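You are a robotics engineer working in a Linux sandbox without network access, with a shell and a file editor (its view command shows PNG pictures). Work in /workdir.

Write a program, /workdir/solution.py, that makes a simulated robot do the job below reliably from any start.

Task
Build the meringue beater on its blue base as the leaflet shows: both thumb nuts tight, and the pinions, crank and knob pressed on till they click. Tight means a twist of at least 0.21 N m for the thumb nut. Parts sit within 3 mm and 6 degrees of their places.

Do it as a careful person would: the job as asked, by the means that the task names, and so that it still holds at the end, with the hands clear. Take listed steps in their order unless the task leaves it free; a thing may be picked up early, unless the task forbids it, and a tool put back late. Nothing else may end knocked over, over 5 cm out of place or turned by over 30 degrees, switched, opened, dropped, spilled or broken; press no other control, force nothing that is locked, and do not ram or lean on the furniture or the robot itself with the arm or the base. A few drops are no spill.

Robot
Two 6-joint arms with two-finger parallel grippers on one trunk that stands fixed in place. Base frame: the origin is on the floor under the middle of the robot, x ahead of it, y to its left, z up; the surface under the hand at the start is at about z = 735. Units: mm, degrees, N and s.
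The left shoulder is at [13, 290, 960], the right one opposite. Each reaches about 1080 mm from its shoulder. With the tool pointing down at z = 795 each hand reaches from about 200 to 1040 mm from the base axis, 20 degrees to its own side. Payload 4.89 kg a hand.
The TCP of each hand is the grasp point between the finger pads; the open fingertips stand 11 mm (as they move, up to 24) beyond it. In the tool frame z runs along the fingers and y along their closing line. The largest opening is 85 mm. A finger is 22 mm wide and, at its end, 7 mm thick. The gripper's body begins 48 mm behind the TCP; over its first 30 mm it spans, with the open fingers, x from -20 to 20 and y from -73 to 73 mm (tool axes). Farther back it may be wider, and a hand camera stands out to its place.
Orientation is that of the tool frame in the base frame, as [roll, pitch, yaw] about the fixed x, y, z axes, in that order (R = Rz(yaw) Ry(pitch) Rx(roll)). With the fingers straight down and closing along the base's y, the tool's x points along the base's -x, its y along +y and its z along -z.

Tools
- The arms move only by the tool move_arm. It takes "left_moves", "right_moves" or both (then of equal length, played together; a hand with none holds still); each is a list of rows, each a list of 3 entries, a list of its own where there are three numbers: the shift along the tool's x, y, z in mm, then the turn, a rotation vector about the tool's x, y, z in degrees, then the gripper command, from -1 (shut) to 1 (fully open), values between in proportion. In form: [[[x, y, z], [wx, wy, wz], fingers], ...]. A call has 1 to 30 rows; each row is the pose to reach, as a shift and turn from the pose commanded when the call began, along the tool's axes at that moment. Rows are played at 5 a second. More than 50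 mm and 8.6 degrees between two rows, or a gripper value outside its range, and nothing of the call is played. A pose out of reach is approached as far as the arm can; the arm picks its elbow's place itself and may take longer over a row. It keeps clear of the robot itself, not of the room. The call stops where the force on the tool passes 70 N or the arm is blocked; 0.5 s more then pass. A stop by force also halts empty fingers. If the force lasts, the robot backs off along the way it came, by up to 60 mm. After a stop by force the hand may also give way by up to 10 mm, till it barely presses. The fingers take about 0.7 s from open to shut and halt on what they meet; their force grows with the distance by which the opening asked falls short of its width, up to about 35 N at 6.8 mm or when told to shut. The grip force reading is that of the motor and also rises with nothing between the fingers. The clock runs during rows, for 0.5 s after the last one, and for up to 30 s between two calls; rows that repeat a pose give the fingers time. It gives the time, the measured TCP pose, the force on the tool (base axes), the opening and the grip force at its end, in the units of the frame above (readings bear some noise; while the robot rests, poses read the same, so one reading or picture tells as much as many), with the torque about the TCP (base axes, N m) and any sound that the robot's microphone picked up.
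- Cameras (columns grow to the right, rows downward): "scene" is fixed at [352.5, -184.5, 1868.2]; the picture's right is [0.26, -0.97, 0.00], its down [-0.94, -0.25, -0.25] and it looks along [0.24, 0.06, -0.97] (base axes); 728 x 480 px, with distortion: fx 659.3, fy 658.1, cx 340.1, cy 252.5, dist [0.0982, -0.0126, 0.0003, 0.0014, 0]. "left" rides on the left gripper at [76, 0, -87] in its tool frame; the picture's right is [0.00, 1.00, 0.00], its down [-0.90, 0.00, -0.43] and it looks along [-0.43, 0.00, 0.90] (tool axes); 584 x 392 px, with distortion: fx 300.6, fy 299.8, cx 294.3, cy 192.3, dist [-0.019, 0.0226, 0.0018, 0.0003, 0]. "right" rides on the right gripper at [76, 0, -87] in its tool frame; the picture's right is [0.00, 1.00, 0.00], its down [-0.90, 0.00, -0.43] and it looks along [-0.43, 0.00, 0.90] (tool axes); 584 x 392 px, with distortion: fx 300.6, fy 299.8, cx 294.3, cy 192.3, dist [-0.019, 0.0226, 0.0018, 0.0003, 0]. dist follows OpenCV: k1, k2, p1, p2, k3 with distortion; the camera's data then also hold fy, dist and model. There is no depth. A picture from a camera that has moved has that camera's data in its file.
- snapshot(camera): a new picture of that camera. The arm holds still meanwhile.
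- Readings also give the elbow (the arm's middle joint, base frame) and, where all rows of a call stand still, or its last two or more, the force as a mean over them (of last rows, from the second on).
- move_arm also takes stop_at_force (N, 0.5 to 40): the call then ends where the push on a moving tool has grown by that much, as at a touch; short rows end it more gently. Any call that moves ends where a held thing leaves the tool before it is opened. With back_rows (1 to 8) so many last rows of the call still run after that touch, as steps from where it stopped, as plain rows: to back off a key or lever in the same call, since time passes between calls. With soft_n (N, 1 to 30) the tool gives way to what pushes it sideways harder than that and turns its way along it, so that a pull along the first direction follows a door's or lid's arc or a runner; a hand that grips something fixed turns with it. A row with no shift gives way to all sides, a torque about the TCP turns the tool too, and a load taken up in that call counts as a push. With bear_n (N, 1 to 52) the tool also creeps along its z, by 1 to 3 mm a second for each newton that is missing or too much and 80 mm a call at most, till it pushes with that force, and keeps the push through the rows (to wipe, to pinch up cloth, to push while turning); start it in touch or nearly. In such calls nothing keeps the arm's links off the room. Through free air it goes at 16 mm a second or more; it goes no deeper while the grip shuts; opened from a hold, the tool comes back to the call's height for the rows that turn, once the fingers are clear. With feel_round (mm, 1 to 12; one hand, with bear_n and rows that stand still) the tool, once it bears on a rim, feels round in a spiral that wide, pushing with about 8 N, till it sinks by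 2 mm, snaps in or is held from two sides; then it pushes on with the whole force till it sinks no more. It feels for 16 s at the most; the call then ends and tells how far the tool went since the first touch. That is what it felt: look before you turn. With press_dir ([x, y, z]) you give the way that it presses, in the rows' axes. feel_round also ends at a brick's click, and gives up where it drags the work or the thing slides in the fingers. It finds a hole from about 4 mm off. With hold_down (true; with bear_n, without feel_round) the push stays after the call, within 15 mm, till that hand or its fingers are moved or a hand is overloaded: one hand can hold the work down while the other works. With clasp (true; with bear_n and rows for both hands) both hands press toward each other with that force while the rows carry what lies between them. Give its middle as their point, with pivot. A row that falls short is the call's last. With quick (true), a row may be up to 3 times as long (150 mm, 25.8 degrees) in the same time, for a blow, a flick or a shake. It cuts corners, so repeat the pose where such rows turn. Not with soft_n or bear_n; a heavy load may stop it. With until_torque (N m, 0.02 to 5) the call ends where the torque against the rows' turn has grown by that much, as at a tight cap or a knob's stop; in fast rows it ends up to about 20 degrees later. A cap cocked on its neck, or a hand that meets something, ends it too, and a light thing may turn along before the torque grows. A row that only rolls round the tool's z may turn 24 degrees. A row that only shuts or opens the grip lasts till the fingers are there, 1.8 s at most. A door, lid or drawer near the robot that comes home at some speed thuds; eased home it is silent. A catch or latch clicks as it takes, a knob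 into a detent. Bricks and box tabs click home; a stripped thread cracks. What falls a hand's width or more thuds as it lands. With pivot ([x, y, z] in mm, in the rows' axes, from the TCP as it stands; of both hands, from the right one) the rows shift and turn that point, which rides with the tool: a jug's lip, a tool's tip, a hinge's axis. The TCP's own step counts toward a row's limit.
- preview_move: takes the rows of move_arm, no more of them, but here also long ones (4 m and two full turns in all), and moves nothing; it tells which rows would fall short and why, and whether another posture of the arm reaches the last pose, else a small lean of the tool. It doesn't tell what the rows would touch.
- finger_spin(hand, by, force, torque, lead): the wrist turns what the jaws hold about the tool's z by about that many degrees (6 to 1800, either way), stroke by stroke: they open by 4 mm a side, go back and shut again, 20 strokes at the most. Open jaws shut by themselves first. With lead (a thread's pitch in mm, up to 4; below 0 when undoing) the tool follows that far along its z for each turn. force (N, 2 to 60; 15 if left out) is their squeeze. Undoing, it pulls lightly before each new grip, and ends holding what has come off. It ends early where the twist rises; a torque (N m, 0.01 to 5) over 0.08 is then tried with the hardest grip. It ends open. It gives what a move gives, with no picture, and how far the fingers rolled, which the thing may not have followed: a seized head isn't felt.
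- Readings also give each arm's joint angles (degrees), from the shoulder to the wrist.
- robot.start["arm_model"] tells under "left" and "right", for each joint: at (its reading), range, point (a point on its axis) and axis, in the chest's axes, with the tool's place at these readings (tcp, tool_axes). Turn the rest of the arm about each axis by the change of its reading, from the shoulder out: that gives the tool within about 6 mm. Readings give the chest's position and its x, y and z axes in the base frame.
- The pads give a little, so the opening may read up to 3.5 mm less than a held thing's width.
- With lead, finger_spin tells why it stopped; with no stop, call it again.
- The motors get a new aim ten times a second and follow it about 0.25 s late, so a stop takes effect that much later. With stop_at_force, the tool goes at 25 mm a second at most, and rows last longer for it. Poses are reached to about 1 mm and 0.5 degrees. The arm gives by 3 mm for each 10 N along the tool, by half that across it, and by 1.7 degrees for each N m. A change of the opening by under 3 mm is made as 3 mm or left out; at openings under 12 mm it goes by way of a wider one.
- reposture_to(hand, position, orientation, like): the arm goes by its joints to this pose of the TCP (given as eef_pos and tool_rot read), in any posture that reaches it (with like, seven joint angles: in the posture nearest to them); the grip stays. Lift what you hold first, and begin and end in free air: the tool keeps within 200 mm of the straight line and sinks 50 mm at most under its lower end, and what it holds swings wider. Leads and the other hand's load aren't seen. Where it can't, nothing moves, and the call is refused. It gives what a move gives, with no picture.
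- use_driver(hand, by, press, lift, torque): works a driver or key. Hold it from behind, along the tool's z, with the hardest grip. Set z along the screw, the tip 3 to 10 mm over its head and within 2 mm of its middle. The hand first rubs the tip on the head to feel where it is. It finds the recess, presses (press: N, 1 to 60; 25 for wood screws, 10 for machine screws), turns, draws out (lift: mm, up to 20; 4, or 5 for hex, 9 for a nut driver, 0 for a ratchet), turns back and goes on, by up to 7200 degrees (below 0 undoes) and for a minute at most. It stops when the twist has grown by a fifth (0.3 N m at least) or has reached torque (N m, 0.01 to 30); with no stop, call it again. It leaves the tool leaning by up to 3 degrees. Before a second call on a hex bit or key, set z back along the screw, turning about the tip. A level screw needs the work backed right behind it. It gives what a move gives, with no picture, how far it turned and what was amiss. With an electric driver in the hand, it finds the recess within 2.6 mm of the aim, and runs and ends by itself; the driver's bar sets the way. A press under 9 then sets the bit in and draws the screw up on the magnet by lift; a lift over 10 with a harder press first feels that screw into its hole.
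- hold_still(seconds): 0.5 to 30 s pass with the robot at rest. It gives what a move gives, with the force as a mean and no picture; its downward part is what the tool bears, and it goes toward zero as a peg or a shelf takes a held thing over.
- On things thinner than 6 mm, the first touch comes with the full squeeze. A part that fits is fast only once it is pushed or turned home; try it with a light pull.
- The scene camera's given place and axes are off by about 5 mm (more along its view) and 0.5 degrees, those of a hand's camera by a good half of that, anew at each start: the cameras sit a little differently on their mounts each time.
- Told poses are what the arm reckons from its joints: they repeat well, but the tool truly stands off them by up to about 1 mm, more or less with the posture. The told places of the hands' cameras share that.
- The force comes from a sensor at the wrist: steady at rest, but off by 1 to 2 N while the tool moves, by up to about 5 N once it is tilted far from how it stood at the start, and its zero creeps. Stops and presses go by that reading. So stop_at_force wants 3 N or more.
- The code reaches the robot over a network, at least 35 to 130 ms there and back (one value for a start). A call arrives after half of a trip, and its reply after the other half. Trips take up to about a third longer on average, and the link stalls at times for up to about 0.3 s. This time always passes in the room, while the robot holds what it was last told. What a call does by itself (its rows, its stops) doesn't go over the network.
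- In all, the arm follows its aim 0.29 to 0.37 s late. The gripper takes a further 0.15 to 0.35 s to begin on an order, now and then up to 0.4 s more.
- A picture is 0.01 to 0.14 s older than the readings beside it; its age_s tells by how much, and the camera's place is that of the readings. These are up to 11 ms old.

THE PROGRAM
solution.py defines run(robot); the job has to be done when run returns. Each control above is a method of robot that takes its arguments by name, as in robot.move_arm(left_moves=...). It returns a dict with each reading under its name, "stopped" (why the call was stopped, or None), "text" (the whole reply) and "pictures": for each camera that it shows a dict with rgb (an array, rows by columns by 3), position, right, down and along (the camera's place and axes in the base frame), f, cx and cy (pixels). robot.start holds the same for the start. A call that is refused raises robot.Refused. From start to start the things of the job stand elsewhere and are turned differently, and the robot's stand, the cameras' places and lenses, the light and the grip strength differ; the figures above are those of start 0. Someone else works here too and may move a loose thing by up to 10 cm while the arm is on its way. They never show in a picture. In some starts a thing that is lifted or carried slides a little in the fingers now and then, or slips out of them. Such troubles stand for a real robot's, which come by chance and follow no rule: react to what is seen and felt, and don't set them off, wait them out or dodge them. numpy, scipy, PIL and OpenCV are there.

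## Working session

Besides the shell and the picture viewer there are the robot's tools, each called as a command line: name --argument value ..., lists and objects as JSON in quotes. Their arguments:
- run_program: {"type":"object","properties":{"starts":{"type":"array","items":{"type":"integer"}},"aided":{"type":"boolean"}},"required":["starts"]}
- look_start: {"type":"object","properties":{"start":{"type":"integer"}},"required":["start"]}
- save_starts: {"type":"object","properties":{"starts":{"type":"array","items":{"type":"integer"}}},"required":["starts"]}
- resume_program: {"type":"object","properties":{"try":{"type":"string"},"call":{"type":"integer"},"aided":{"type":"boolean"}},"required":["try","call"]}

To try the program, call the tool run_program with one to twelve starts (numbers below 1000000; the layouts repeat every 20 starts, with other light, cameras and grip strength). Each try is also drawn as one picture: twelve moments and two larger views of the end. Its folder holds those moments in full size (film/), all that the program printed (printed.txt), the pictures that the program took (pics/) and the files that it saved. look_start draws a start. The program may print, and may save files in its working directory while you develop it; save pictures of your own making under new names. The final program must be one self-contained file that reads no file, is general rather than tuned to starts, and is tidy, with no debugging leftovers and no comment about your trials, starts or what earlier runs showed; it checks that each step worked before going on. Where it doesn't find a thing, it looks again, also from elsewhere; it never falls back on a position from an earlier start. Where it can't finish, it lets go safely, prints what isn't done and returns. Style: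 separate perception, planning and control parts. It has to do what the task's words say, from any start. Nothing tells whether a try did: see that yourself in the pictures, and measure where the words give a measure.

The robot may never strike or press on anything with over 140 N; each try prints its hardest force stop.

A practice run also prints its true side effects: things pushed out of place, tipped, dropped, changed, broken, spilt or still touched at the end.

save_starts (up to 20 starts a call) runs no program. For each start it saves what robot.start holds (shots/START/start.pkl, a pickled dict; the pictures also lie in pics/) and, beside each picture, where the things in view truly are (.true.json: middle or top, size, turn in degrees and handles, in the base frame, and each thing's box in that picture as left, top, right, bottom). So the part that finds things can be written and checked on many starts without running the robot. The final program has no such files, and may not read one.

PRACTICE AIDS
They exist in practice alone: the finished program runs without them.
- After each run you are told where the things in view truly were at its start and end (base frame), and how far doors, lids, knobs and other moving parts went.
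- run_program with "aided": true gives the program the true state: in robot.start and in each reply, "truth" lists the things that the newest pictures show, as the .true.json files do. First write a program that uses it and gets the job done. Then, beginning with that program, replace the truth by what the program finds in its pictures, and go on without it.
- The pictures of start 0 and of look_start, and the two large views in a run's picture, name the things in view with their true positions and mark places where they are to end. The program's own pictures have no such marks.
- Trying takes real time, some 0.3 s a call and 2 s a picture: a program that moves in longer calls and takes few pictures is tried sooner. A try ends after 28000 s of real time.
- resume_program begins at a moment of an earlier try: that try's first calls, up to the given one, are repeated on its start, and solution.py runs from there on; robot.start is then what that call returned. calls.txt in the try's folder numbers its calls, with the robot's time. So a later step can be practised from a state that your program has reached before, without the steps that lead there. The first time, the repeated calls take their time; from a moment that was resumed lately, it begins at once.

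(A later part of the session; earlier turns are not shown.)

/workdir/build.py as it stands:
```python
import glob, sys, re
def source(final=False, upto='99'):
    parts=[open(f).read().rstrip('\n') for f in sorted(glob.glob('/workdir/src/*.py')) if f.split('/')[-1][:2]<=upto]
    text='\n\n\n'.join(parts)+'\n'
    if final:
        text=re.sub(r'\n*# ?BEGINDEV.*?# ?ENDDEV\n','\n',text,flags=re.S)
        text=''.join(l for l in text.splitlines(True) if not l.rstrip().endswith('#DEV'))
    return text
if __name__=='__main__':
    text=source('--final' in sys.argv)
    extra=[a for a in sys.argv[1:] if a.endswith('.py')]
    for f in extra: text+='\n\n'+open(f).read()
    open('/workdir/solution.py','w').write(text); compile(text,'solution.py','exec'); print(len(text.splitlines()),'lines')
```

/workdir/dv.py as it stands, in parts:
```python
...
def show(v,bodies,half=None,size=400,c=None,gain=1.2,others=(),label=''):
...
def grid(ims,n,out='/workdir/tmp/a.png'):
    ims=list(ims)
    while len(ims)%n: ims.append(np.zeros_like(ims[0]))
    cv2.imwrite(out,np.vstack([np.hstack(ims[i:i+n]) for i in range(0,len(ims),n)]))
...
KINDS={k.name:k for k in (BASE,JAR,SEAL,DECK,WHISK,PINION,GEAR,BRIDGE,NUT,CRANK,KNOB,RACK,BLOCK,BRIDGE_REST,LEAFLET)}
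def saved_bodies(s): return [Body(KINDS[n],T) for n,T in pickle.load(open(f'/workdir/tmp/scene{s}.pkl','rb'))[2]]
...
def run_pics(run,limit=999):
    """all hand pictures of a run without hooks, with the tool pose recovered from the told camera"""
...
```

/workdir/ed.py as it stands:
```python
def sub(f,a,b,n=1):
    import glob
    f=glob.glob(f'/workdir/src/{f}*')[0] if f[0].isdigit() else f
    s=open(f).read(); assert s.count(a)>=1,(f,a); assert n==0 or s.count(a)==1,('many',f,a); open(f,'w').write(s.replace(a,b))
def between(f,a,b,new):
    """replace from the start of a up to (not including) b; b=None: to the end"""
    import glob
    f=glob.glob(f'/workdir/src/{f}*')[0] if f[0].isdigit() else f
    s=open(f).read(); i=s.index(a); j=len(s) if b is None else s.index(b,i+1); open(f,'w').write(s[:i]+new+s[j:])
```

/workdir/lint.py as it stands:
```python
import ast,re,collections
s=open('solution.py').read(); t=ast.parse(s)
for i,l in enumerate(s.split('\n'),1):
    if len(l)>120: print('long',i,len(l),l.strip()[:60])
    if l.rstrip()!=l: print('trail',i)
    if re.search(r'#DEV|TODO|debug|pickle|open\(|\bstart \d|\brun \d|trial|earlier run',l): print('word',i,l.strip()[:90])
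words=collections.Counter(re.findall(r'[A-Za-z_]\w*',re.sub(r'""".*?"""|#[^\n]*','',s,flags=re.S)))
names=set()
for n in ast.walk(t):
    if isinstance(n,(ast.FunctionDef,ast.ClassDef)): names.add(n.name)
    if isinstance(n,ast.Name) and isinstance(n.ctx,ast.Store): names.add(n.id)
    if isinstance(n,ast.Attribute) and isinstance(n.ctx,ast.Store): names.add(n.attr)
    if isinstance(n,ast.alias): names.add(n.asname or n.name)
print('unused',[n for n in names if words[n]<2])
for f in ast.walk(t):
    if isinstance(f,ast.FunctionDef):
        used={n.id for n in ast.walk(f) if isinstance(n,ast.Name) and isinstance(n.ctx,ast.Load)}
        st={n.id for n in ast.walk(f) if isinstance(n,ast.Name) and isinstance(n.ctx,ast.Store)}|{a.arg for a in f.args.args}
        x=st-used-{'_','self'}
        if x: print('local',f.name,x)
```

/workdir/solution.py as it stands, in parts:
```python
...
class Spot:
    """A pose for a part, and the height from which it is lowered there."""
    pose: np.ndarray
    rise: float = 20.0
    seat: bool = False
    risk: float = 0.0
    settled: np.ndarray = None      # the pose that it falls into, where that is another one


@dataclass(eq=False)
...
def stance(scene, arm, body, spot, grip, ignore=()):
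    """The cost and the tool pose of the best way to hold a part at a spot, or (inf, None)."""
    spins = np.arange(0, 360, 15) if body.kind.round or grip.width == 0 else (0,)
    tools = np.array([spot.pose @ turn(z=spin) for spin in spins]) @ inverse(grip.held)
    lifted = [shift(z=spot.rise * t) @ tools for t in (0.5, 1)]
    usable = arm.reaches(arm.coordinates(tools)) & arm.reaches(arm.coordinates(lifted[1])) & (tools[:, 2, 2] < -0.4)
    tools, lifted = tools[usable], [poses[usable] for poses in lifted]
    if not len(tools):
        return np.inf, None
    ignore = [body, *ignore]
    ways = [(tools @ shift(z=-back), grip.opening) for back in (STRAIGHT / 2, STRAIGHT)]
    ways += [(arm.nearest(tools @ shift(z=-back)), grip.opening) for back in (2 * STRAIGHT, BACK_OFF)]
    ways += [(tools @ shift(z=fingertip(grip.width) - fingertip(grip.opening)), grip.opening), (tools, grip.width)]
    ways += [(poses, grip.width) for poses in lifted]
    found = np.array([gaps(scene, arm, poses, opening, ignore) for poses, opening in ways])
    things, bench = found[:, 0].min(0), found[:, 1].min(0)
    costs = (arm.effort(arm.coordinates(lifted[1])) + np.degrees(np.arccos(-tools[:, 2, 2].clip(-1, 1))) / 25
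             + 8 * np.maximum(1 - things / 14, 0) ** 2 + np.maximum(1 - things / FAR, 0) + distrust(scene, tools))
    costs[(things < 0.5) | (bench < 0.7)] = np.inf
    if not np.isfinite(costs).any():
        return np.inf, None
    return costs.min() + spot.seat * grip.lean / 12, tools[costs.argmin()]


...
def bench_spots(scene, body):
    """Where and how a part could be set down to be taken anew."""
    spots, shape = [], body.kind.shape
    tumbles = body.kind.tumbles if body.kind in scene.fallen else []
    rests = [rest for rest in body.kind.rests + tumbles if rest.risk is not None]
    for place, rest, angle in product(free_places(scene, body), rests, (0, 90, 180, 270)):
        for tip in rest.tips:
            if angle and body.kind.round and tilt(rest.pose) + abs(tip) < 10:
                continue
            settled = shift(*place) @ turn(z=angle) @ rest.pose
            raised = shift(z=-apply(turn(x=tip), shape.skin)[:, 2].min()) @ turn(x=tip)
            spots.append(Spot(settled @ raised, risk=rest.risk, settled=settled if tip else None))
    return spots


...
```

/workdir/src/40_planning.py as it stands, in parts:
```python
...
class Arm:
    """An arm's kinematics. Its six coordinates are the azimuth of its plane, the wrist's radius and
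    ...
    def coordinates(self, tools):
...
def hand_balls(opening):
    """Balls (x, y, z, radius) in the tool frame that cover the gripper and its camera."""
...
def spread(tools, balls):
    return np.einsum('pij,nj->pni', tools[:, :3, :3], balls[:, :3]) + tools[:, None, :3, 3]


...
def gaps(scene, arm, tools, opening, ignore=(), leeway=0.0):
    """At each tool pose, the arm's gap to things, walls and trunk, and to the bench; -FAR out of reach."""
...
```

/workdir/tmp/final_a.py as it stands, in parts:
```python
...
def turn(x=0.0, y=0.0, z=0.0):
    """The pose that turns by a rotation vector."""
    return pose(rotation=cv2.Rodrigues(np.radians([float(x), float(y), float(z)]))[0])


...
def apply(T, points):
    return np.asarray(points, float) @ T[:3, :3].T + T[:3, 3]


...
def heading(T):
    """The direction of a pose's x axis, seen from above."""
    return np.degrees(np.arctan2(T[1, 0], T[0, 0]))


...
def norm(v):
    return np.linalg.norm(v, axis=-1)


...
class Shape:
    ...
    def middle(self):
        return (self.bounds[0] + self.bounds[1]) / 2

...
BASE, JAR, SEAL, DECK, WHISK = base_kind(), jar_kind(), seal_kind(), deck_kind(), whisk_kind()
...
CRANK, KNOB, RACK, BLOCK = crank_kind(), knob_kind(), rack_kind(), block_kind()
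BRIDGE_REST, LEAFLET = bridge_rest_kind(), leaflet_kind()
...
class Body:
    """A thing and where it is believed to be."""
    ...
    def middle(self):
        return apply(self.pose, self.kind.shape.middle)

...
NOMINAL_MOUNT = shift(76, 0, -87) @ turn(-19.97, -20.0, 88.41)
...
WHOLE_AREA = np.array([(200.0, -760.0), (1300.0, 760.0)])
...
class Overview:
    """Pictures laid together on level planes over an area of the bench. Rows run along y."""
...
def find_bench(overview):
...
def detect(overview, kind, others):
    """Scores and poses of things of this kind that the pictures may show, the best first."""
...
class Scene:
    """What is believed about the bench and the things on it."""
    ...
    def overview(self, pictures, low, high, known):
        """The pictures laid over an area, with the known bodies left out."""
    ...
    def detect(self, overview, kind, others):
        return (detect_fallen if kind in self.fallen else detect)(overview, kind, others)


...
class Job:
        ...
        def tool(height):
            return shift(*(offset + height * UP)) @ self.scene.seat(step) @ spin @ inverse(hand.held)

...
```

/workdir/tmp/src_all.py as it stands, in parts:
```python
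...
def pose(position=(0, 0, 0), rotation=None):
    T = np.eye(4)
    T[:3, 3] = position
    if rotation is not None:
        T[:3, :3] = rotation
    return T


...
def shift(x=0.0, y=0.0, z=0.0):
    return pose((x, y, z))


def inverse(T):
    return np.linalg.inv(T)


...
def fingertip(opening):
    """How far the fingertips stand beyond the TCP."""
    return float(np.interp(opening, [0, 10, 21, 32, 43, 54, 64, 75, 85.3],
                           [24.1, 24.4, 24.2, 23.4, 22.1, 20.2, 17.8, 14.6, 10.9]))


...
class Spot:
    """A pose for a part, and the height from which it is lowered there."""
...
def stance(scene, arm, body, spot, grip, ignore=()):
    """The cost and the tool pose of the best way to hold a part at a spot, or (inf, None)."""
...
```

run_program --starts '[265,264,262,267]' --aided true

```text
start 265: the program ran to its end; ended at 248 s after 97 calls; force stops 0; side effects: none; picture: runs/036_start265/film.png
truly, at the start (base frame, mm): beater base middle [806.0, -86.0, 829.0], turned -83.0 degrees; beater jar middle [647.0, 317.0, 791.0], turned 111.0 degrees; jar seal middle [835.0, 111.0, 741.0], turned -99.0 degrees; gear deck middle [888.0, -359.0, 752.0], turned -84.0 degrees; beater whisk middle [710.0, 170.0, 805.0], turned -161.0 degrees; beater whisk middle [878.0, 35.0, 759.0], turned 52.0 degrees; red drive gear middle [516.0, -167.0, 763.0], turned 131.0 degrees; gear bridge middle [781.0, -340.0, 754.0], turned -90.0 degrees; brass pinion middle [694.0, -72.0, 743.0], turned -25.0 degrees; brass pinion middle [607.0, -138.0, 743.0], turned 130.0 degrees; thumb nut middle [648.0, -388.0, 743.0], turned 168.0 degrees; thumb nut middle [580.0, -39.0, 743.0], turned 38.0 degrees; beater crank middle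 [575.0, -287.0, 744.0], turned 88.0 degrees; wooden crank knob middle [670.0, 92.0, 746.0], turned 74.0 degrees; whisk rack middle [835.0, 255.0, 800.0], turned -90.0 degrees; gear block middle [687.0, -275.0, 744.0], turned -90.0 degrees
truly, at the end (base frame, mm): beater base middle [806.0, -86.0, 829.0], turned -83.0 degrees; beater jar middle [806.0, -85.0, 806.0], turned 117.0 degrees; jar seal middle [835.0, 111.0, 741.0], turned -99.0 degrees; gear deck middle [888.0, -359.0, 752.0], turned -84.0 degrees; beater whisk middle [710.0, 170.0, 805.0], turned -161.0 degrees; beater whisk middle [878.0, 35.0, 759.0], turned 52.0 degrees; red drive gear middle [516.0, -167.0, 763.0], turned 131.0 degrees; gear bridge middle [781.0, -340.0, 754.0], turned -90.0 degrees; brass pinion middle [694.0, -72.0, 743.0], turned -25.0 degrees; brass pinion middle [607.0, -138.0, 743.0], turned 130.0 degrees; thumb nut middle [648.0, -388.0, 743.0], turned 168.0 degrees; thumb nut middle [580.0, -39.0, 743.0], turned 38.0 degrees; beater crank middle [575.0, -287.0, 744.0], turned 88.0 degrees; wooden crank knob middle [670.0, 92.0, 746.0], turned 74.0 degrees
Not done: seal, deck, left whisk, right whisk, left pinion, right pinion, drive gear, bridge, left thumb nut, right thumb nut, crank, knob.
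sim 248s cpu 66s pics 28

start 264: the program ran to its end; ended at 288 s after 119 calls; force stops 0; side effects: none; picture: runs/036_start264/film.png
truly, at the start (base frame, mm): beater base middle [700.0, -33.0, 829.0], turned -91.0 degrees; beater jar middle [513.0, 371.0, 791.0], turned 79.0 degrees; jar seal middle [679.0, 190.0, 741.0], turned -88.0 degrees; gear deck middle [737.0, -310.0, 752.0], turned -85.0 degrees; beater whisk middle [490.0, 217.0, 805.0], turned 7.0 degrees; beater whisk middle [695.0, 372.0, 805.0], turned -41.0 degrees; red drive gear middle [447.0, -35.0, 763.0], turned 51.0 degrees; gear bridge middle [615.0, -298.0, 754.0], turned -84.0 degrees; brass pinion middle [461.0, -156.0, 743.0], turned 165.0 degrees; brass pinion middle [531.0, 143.0, 743.0], turned -9.0 degrees; thumb nut middle [420.0, -211.0, 743.0], turned -52.0 degrees; thumb nut middle [462.0, -336.0, 743.0], turned 21.0 degrees; beater crank middle [570.0, -51.0, 744.0], turned 33.0 degrees; wooden crank knob middle [568.0, 23.0, 746.0], turned -5.0 degrees; bridge rest middle [610.0, -299.0, 743.0], turned -84.0 degrees; gear block middle [537.0, -225.0, 744.0], turned -90.0 degrees
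truly, at the end (base frame, mm): beater base middle [700.0, -33.0, 829.0], turned -91.0 degrees; beater jar middle [700.0, -34.0, 806.0], turned 29.0 degrees; jar seal middle [679.0, 190.0, 741.0], turned -88.0 degrees; gear deck middle [737.0, -310.0, 752.0], turned -85.0 degrees; beater whisk middle [490.0, 217.0, 805.0], turned 7.0 degrees; beater whisk middle [695.0, 372.0, 805.0], turned -41.0 degrees; red drive gear middle [447.0, -35.0, 763.0], turned 51.0 degrees; gear bridge middle [615.0, -298.0, 754.0], turned -84.0 degrees; brass pinion middle [461.0, -156.0, 743.0], turned 165.0 degrees; brass pinion middle [531.0, 143.0, 743.0], turned -9.0 degrees; thumb nut middle [420.0, -211.0, 743.0], turned -52.0 degrees; thumb nut middle [462.0, -336.0, 743.0], turned 21.0 degrees; beater crank middle [570.0, -51.0, 744.0], turned 33.0 degrees; wooden crank knob middle [568.0, 23.0, 746.0], turned -5.0 degrees
Not done: seal, deck, left whisk, right whisk, left pinion, right pinion, drive gear, bridge, left thumb nut, right thumb nut, crank, knob.
sim 288s cpu 67s pics 32

start 262: the program ran to its end; ended at 216 s after 91 calls; force stops 0; side effects: none; picture: runs/036_start262/film.png
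truly, at the start (base frame, mm): beater base middle [823.0, -26.0, 829.0], turned -89.0 degrees; beater jar middle [716.0, 166.0, 791.0], turned -84.0 degrees; jar seal middle [887.0, 164.0, 741.0], turned -93.0 degrees; gear deck middle [890.0, -285.0, 752.0], turned -90.0 degrees; beater whisk middle [923.0, 236.0, 805.0], turned -117.0 degrees; beater whisk middle [733.0, 262.0, 805.0], turned -87.0 degrees; red drive gear middle [607.0, -424.0, 763.0], turned 162.0 degrees; gear bridge middle [774.0, -271.0, 754.0], turned -78.0 degrees; brass pinion middle [555.0, 74.0, 743.0], turned -98.0 degrees; brass pinion middle [710.0, 67.0, 743.0], turned 72.0 degrees; thumb nut middle [616.0, 8.0, 743.0], turned 83.0 degrees; thumb nut middle [694.0, -82.0, 743.0], turned 106.0 degrees; beater crank middle [594.0, -49.0, 744.0], turned -158.0 degrees; wooden crank knob middle [497.0, 185.0, 746.0], turned -154.0 degrees; bridge rest middle [769.0, -272.0, 743.0], turned -78.0 degrees; gear block middle [687.0, -225.0, 744.0], turned -90.0 degrees
truly, at the end (base frame, mm): beater base middle [823.0, -26.0, 829.0], turned -89.0 degrees; beater jar middle [822.0, -25.0, 806.0], turned -69.0 degrees; jar seal middle [887.0, 164.0, 741.0], turned -93.0 degrees; gear deck middle [890.0, -285.0, 752.0], turned -90.0 degrees; beater whisk middle [923.0, 236.0, 805.0], turned -117.0 degrees; beater whisk middle [733.0, 262.0, 805.0], turned -87.0 degrees; red drive gear middle [607.0, -424.0, 763.0], turned 162.0 degrees; gear bridge middle [774.0, -271.0, 754.0], turned -78.0 degrees; brass pinion middle [555.0, 74.0, 743.0], turned -98.0 degrees; brass pinion middle [710.0, 67.0, 743.0], turned 72.0 degrees; thumb nut middle [616.0, 8.0, 743.0], turned 83.0 degrees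; thumb nut middle [694.0, -82.0, 743.0], turned 106.0 degrees; beater crank middle [594.0, -49.0, 744.0], turned -158.0 degrees; wooden crank knob middle [497.0, 185.0, 746.0], turned -154.0 degrees
Not done: seal, deck, left whisk, right whisk, left pinion, right pinion, drive gear, bridge, left thumb nut, right thumb nut, crank, knob.
sim 216s cpu 50s pics 24

start 267: the program ran to its end; ended at 259 s after 106 calls; force stops 0; side effects: none; picture: runs/036_start267/film.png
truly, at the start (base frame, mm): beater base middle [762.0, -101.0, 829.0], turned 170.0 degrees; beater jar middle [454.0, 202.0, 791.0], turned 58.0 degrees; jar seal middle [763.0, 97.0, 741.0], turned -6.0 degrees; gear deck middle [836.0, -299.0, 752.0], turned -86.0 degrees; beater whisk middle [805.0, 375.0, 805.0], turned -165.0 degrees; beater whisk middle [598.0, 8.0, 805.0], turned 146.0 degrees; red drive gear middle [598.0, -400.0, 763.0], turned -153.0 degrees; gear bridge middle [707.0, -349.0, 754.0], turned -88.0 degrees; brass pinion middle [686.0, 195.0, 743.0], turned 157.0 degrees; brass pinion middle [534.0, -252.0, 743.0], turned -104.0 degrees; thumb nut middle [551.0, -173.0, 743.0], turned -75.0 degrees; thumb nut middle [555.0, -121.0, 743.0], turned -63.0 degrees; beater crank middle [603.0, -188.0, 744.0], turned -87.0 degrees; wooden crank knob middle [617.0, 277.0, 746.0], turned 68.0 degrees; bridge rest middle [702.0, -349.0, 743.0], turned -88.0 degrees; gear block middle [637.0, -275.0, 744.0], turned -90.0 degrees
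truly, at the end (base frame, mm): beater base middle [762.0, -101.0, 829.0], turned 170.0 degrees; beater jar middle [762.0, -100.0, 806.0], turned -47.0 degrees; jar seal middle [763.0, 97.0, 741.0], turned -6.0 degrees; gear deck middle [836.0, -299.0, 752.0], turned -86.0 degrees; beater whisk middle [805.0, 375.0, 805.0], turned -165.0 degrees; beater whisk middle [598.0, 8.0, 805.0], turned 146.0 degrees; red drive gear middle [598.0, -400.0, 763.0], turned -153.0 degrees; gear bridge middle [707.0, -349.0, 754.0], turned -88.0 degrees; brass pinion middle [686.0, 195.0, 743.0], turned 157.0 degrees; brass pinion middle [534.0, -252.0, 743.0], turned -104.0 degrees; thumb nut middle [551.0, -173.0, 743.0], turned -75.0 degrees; thumb nut middle [555.0, -121.0, 743.0], turned -63.0 degrees; beater crank middle [603.0, -188.0, 744.0], turned -87.0 degrees; wooden crank knob middle [617.0, 277.0, 746.0], turned 68.0 degrees
Not done: seal, deck, left whisk, right whisk, left pinion, right pinion, drive gear, bridge, left thumb nut, right thumb nut, crank, knob.
sim 258s cpu 65s pics 30
```

```bash
cd /workdir && cp tmp/final_a.py solution.py; cat > r10.py <<'EOF'
from dv import *
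import sys
for run,L in (('033_start266',6),('033_start262',2),('033_start268',8)):
    V=run_pics(run); B=saved_bodies(L); c=[b for b in B if b.kind is CRANK][0]
    sc=Scene(); sc.bench=find_bench(Overview(V[:6],*WHOLE_AREA)); sc.bodies=[b for b in B if b.kind in (BASE,LEAFLET,RACK,BLOCK,BRIDGE_REST,KNOB)]
    sight=(turn(y=10)@NOMINAL_MOUNT)[:3,2]
    def miss(v):
        e=apply(v.tool,NOMINAL_MOUNT[:3,3]); d=v.tool[:3,:3]@sight; return norm(np.cross(c.middle-e,d))
    P=[v for v in V if miss(v)<110 and v.n>380]
    print(run,c.middle,[f'{v.name}:{miss(v):.0f}' for v in P])
    for a,b in zip(P,P[1:]):
        if b.n-a.n<=4 and abs(miss(a)-miss(b))<8 and miss(a)<12:
            r=detect(sc.overview([a,b],c.middle[:2]-150,c.middle[:2]+150,sc.bodies),CRANK,sc.bodies)
            print('  ',a.name,b.name,[f'{s:.2f}@{Body(CRANK,T).middle[:2].round(1)} h{heading(T):.0f} y{T[2,1]:.0f}' for s,T in r[:3]])
EOF
python3 r10.py | head -c 5000
```

```text
033_start266 [ 571.05 -355.08  743.97] ['413r:1', '415r:1', '418r:9']
   413r 415r ['1.29@[ 570.3 -355.3] h76 y1', '1.04@[ 563.2 -352. ] h84 y0', '0.91@[ 571.  -352.2] h-103 y-1']
   415r 418r ['1.41@[ 570.3 -355.2] h76 y1', '1.08@[ 562.5 -353.6] h84 y0', '0.97@[ 571.4 -350.4] h-104 y-1']
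033_start262 [594.5  -49.34 743.83] ['383r:9', '407r:78', '441r:103', '444r:102', '447r:93']
033_start268 [ 549.94 -403.53  744.03] ['443r:2', '445r:1', '447r:1', '449r:1', '452r:52']
   443r 445r ['1.26@[ 550.5 -404.2] h9 y1', '1.16@[ 550.5 -404.2] h9 y1', '0.94@[ 549.  -396.1] h19 y-0']
   445r 447r ['1.27@[ 550.5 -404.3] h9 y1', '1.17@[ 550.4 -404.3] h9 y1', '0.93@[ 548.9 -396.3] h19 y-0']
   447r 449r ['1.25@[ 550.5 -404.2] h9 y1', '1.15@[ 550.5 -404.2] h9 y1', '0.89@[ 548.1 -396. ] h18 y0']
```

```bash
cd /workdir && cat > r11.py <<'EOF'
from dv import *
V=[v for v in run_pics('033_start266') if 410<v.n<560]
sight=(turn(y=10)@NOMINAL_MOUNT)[:3,2]; ims=[]; out=[]
for v in V:
    e=apply(v.tool,NOMINAL_MOUNT[:3,3]); d=v.tool[:3,:3]@sight; p=e+d*(745-e[2])/d[2]
    out.append(f'{v.name}:{p[0]:.0f},{p[1]:.0f}')
    ims.append(show(v,[],size=130,gain=1))
print(' '.join(out)); grid(ims[:42],6)
EOF
python3 r11.py
```

```text
413r:570,-354 415r:570,-355 418r:569,-346 424r:502,-150 433r:500,-140 435r:500,-141 438l:499,-140 440l:499,-140 443l:502,-87 450l:503,-80 459r:500,-139 461r:500,-141 465l:499,-139 467l:500,-138 470l:503,-86 476l:503,-81 489r:500,-140 491r:499,-140 497l:500,-140 499l:499,-140 502l:502,-87 508l:502,-80 519r:499,-141 521r:500,-140 527l:500,-139 529l:499,-139 532l:502,-85 538l:503,-80 547r:499,-140 549r:499,-141 552r:456,-116 559r:501,-42
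```

View /workdir/tmp/a.png

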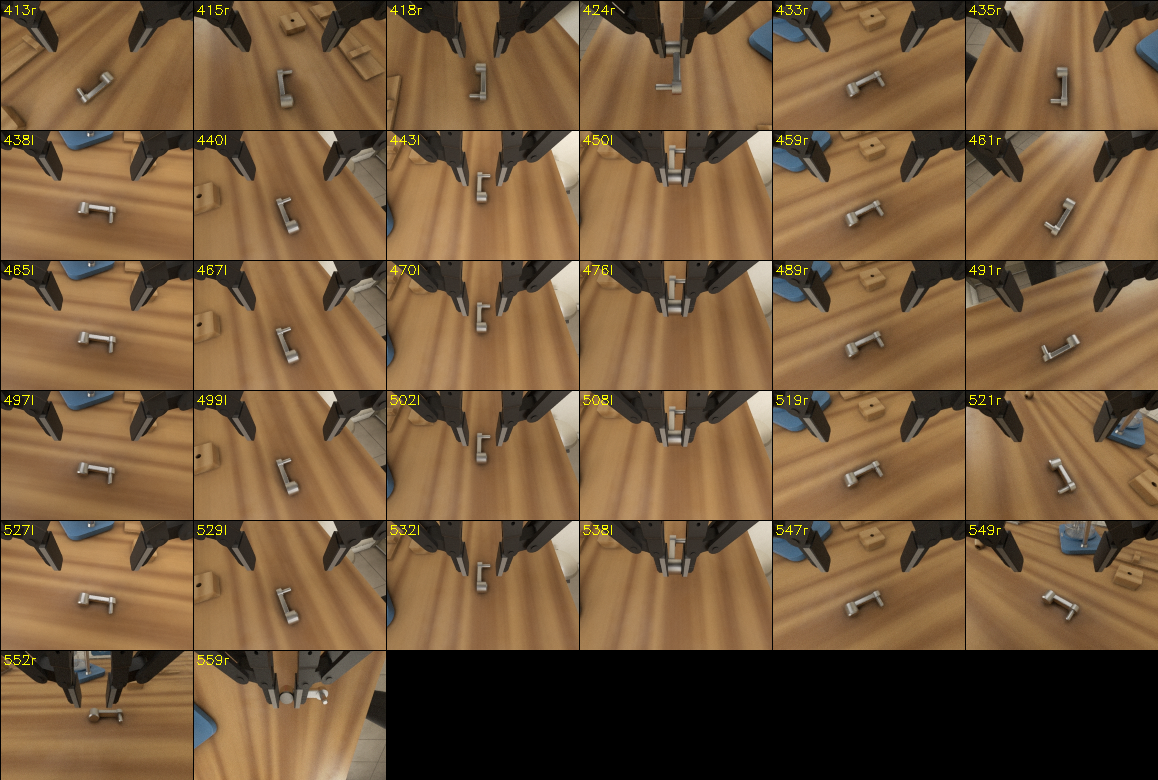

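```bash
cd /workdir && cat > r12.py <<'EOF'
from dv import *
V=run_pics('033_start266'); N={v.n:v for v in V}; B=saved_bodies(6); arm=Arm(-1)
sc=Scene(); sc.bench=find_bench(Overview(V[:6],*WHOLE_AREA)); sc.bodies=[b for b in B if b.kind in (BASE,LEAFLET,RACK,BLOCK,BRIDGE_REST,KNOB)]
c=np.array([500,-140]); print('552',arm.coordinates(N[552].tool[None]))
for a,b in ((433,435),(459,461),(489,491),(519,521),(547,549)):
    T=detect(sc.overview([N[a],N[b]],c-150,c+150,sc.bodies),CRANK,sc.bodies)[0][1]; body=Body(CRANK,T)
    for g in CRANK.grips:
        t=(T@inverse(g.held))[None]
        if np.abs(t[0]-N[552].tool)[:3,:3].max()<.2: print(a,f'h{heading(T):.1f} z{T[2,3]:.2f}',g.lean,arm.coordinates(t),gaps(sc,arm,t,g.width),stance(sc,arm,body,Spot(T),g)[0])
EOF
python3 r12.py
```

```text
552 [[ 24.33 318.61  53.47  19.29  -6.28 -24.01]]
433 h-89.3 z745.06 70 [[ 22.91 333.37  -2.67  19.42  -5.3  -21.68]] (array([60.]), array([1.08])) 1.226445188469883
459 h-88.6 z745.01 70 [[ 22.99 334.06  -2.89  19.49  -5.11 -21.12]] (array([60.]), array([1.02])) 1.225074516519784
489 h-90.1 z745.08 70 [[ 23.31 335.44  -2.56  19.33  -5.74 -22.88]] (array([60.]), array([1.09])) 1.2373386967240871
519 h-89.7 z744.91 70 [[ 23.32 335.9   -2.74  19.35  -5.58 -22.53]] (array([60.]), array([0.92])) inf
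547 h-90.1 z744.89 70 [[ 23.36 335.65  -2.73  19.32  -5.75 -22.94]] (array([60.]), array([0.89])) inf
```

```bash
cd /workdir && cat > r13.py <<'EOF'
from dv import *
for k in KINDS.values():
    out=set()
    for i,r in enumerate(k.rests+k.tumbles):
        for g in k.grips+k.turning:
            for spin in (np.arange(0,360,15) if k.round else (0,)):
                t=r.pose@turn(z=spin)@inverse(g.held)
                if t[2,2]>-0.4: continue
                f=lambda T,o:(spread(T[None],hand_balls(round(o)))[0,:,2]-hand_balls(round(o))[:,3]).min()
                b=min(f(t,g.width),f(t@shift(z=fingertip(g.width)-fingertip(g.opening)),g.opening))
                if -0.3<b<1.3: out.add((i,g.lean,round(float(b),2)))
    print(k.name,sorted(out))
EOF
python3 r13.py; cat > r14.py <<'EOF'
from dv import *
sight=(turn(y=10)@NOMINAL_MOUNT)[:3,2]
for run,a,b in (('033_start262',375,440),('033_start268',435,500),('033_start260',140,330)):
    out=[]
    for v in run_pics(run):
        if a<v.n<b:
            e=apply(v.tool,NOMINAL_MOUNT[:3,3]); d=v.tool[:3,:3]@sight; p=e+d*(748-e[2])/d[2]; out.append(f'{v.name}:{p[0]:.0f},{p[1]:.0f}')
    print(run,' '.join(out))
EOF
python3 r14.py
```

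```text
base []
jar []
seal []
deck []
whisk [(1, 42, 0.93), (1, 107, 0.17), (2, 42, 1.14), (2, 87, 1.27), (2, 107, 1.17)]
pinion []
gear [(1, 32, 0.7), (1, 32, 1.16), (1, 85, 0.97), (1, 88, 1.25)]
bridge [(1, 0, 1.15), (1, 0, 1.2), (1, 0, 1.27)]
nut [(1, 135, 1.18), (2, 90, 0.44), (3, 0, -0.25), (3, 15, 0.49), (3, 90, 0.66)]
crank [(0, 70, 0.75), (0, 127, 1.14), (1, 70, 0.75), (1, 127, 1.14), (3, 127, 0.58)]
knob []
rack []
block []
bridge rest []
leaflet []
033_start262 378r:593,-49 380r:595,-50 383r:585,-55 389r:543,-172 398r:539,-160 400r:539,-161 402r:538,-160 404r:539,-161 407r:541,-107 413r:479,-157 422r:539,-160 424r:540,-161 427r:517,-141 433r:557,-160
033_start268 440r:812,-192 443r:551,-403 445r:550,-405 447r:550,-403 449r:550,-406 452r:496,-410 459r:500,3 470l:559,-1 472l:560,1 475l:538,19 481l:638,141 491r:620,162 493r:621,163 496r:613,107
033_start260 142l:630,-59 149r:680,-54 155r:681,-53 157r:713,-54 160r:664,-28 162r:732,-306 164r:730,-306 168r:688,-304 174r:682,-55 176r:674,-57 185r:674,-55 190l:715,-40 192l:675,-93 196l:381,-41 199l:378,-40 201l:715,-42 204l:675,-94 206l:375,-41 208l:372,-41 212l:371,-15 222l:372,-43 224l:370,-42 227l:325,-31 229l:325,-30 231l:325,-30 233l:324,-30 239r:713,-35 241r:646,-38 243r:325,-30 245r:324,-28 249r:316,-7 255r:1072,79 257r:992,57 265r:835,15 271l:578,204 273l:576,203 277l:531,221 283l:379,13 292l:718,-41 294l:674,-92 296l:381,-41 298l:379,-41 302r:712,-36 304r:649,-38 306r:388,-40 308r:387,-40 311r:386,-24 318r:922,-3 320r:869,-18 327r:773,-46
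```

```bash
cd /workdir && python3 - <<'EOF'
from ed import *
sub('45',"""where that is another one
""","""where that is another one
    margin: float = 0.3             # the fingers stay this far above the bench; more where they have to come back
""")
sub('45',"(bench < 0.7)","(bench < spot.margin)")
sub('45',"settled=settled if tip else None))","settled=settled if tip else None, margin=0.7))")
EOF
python3 build.py --final && python3 lint.py && cp solution.py tmp/final_b.py; df -h /workdir | tail -1
```

```text
2608 lines
unused ['__call__']
/dev/vda        252G  6.6G   75G   9% /
```

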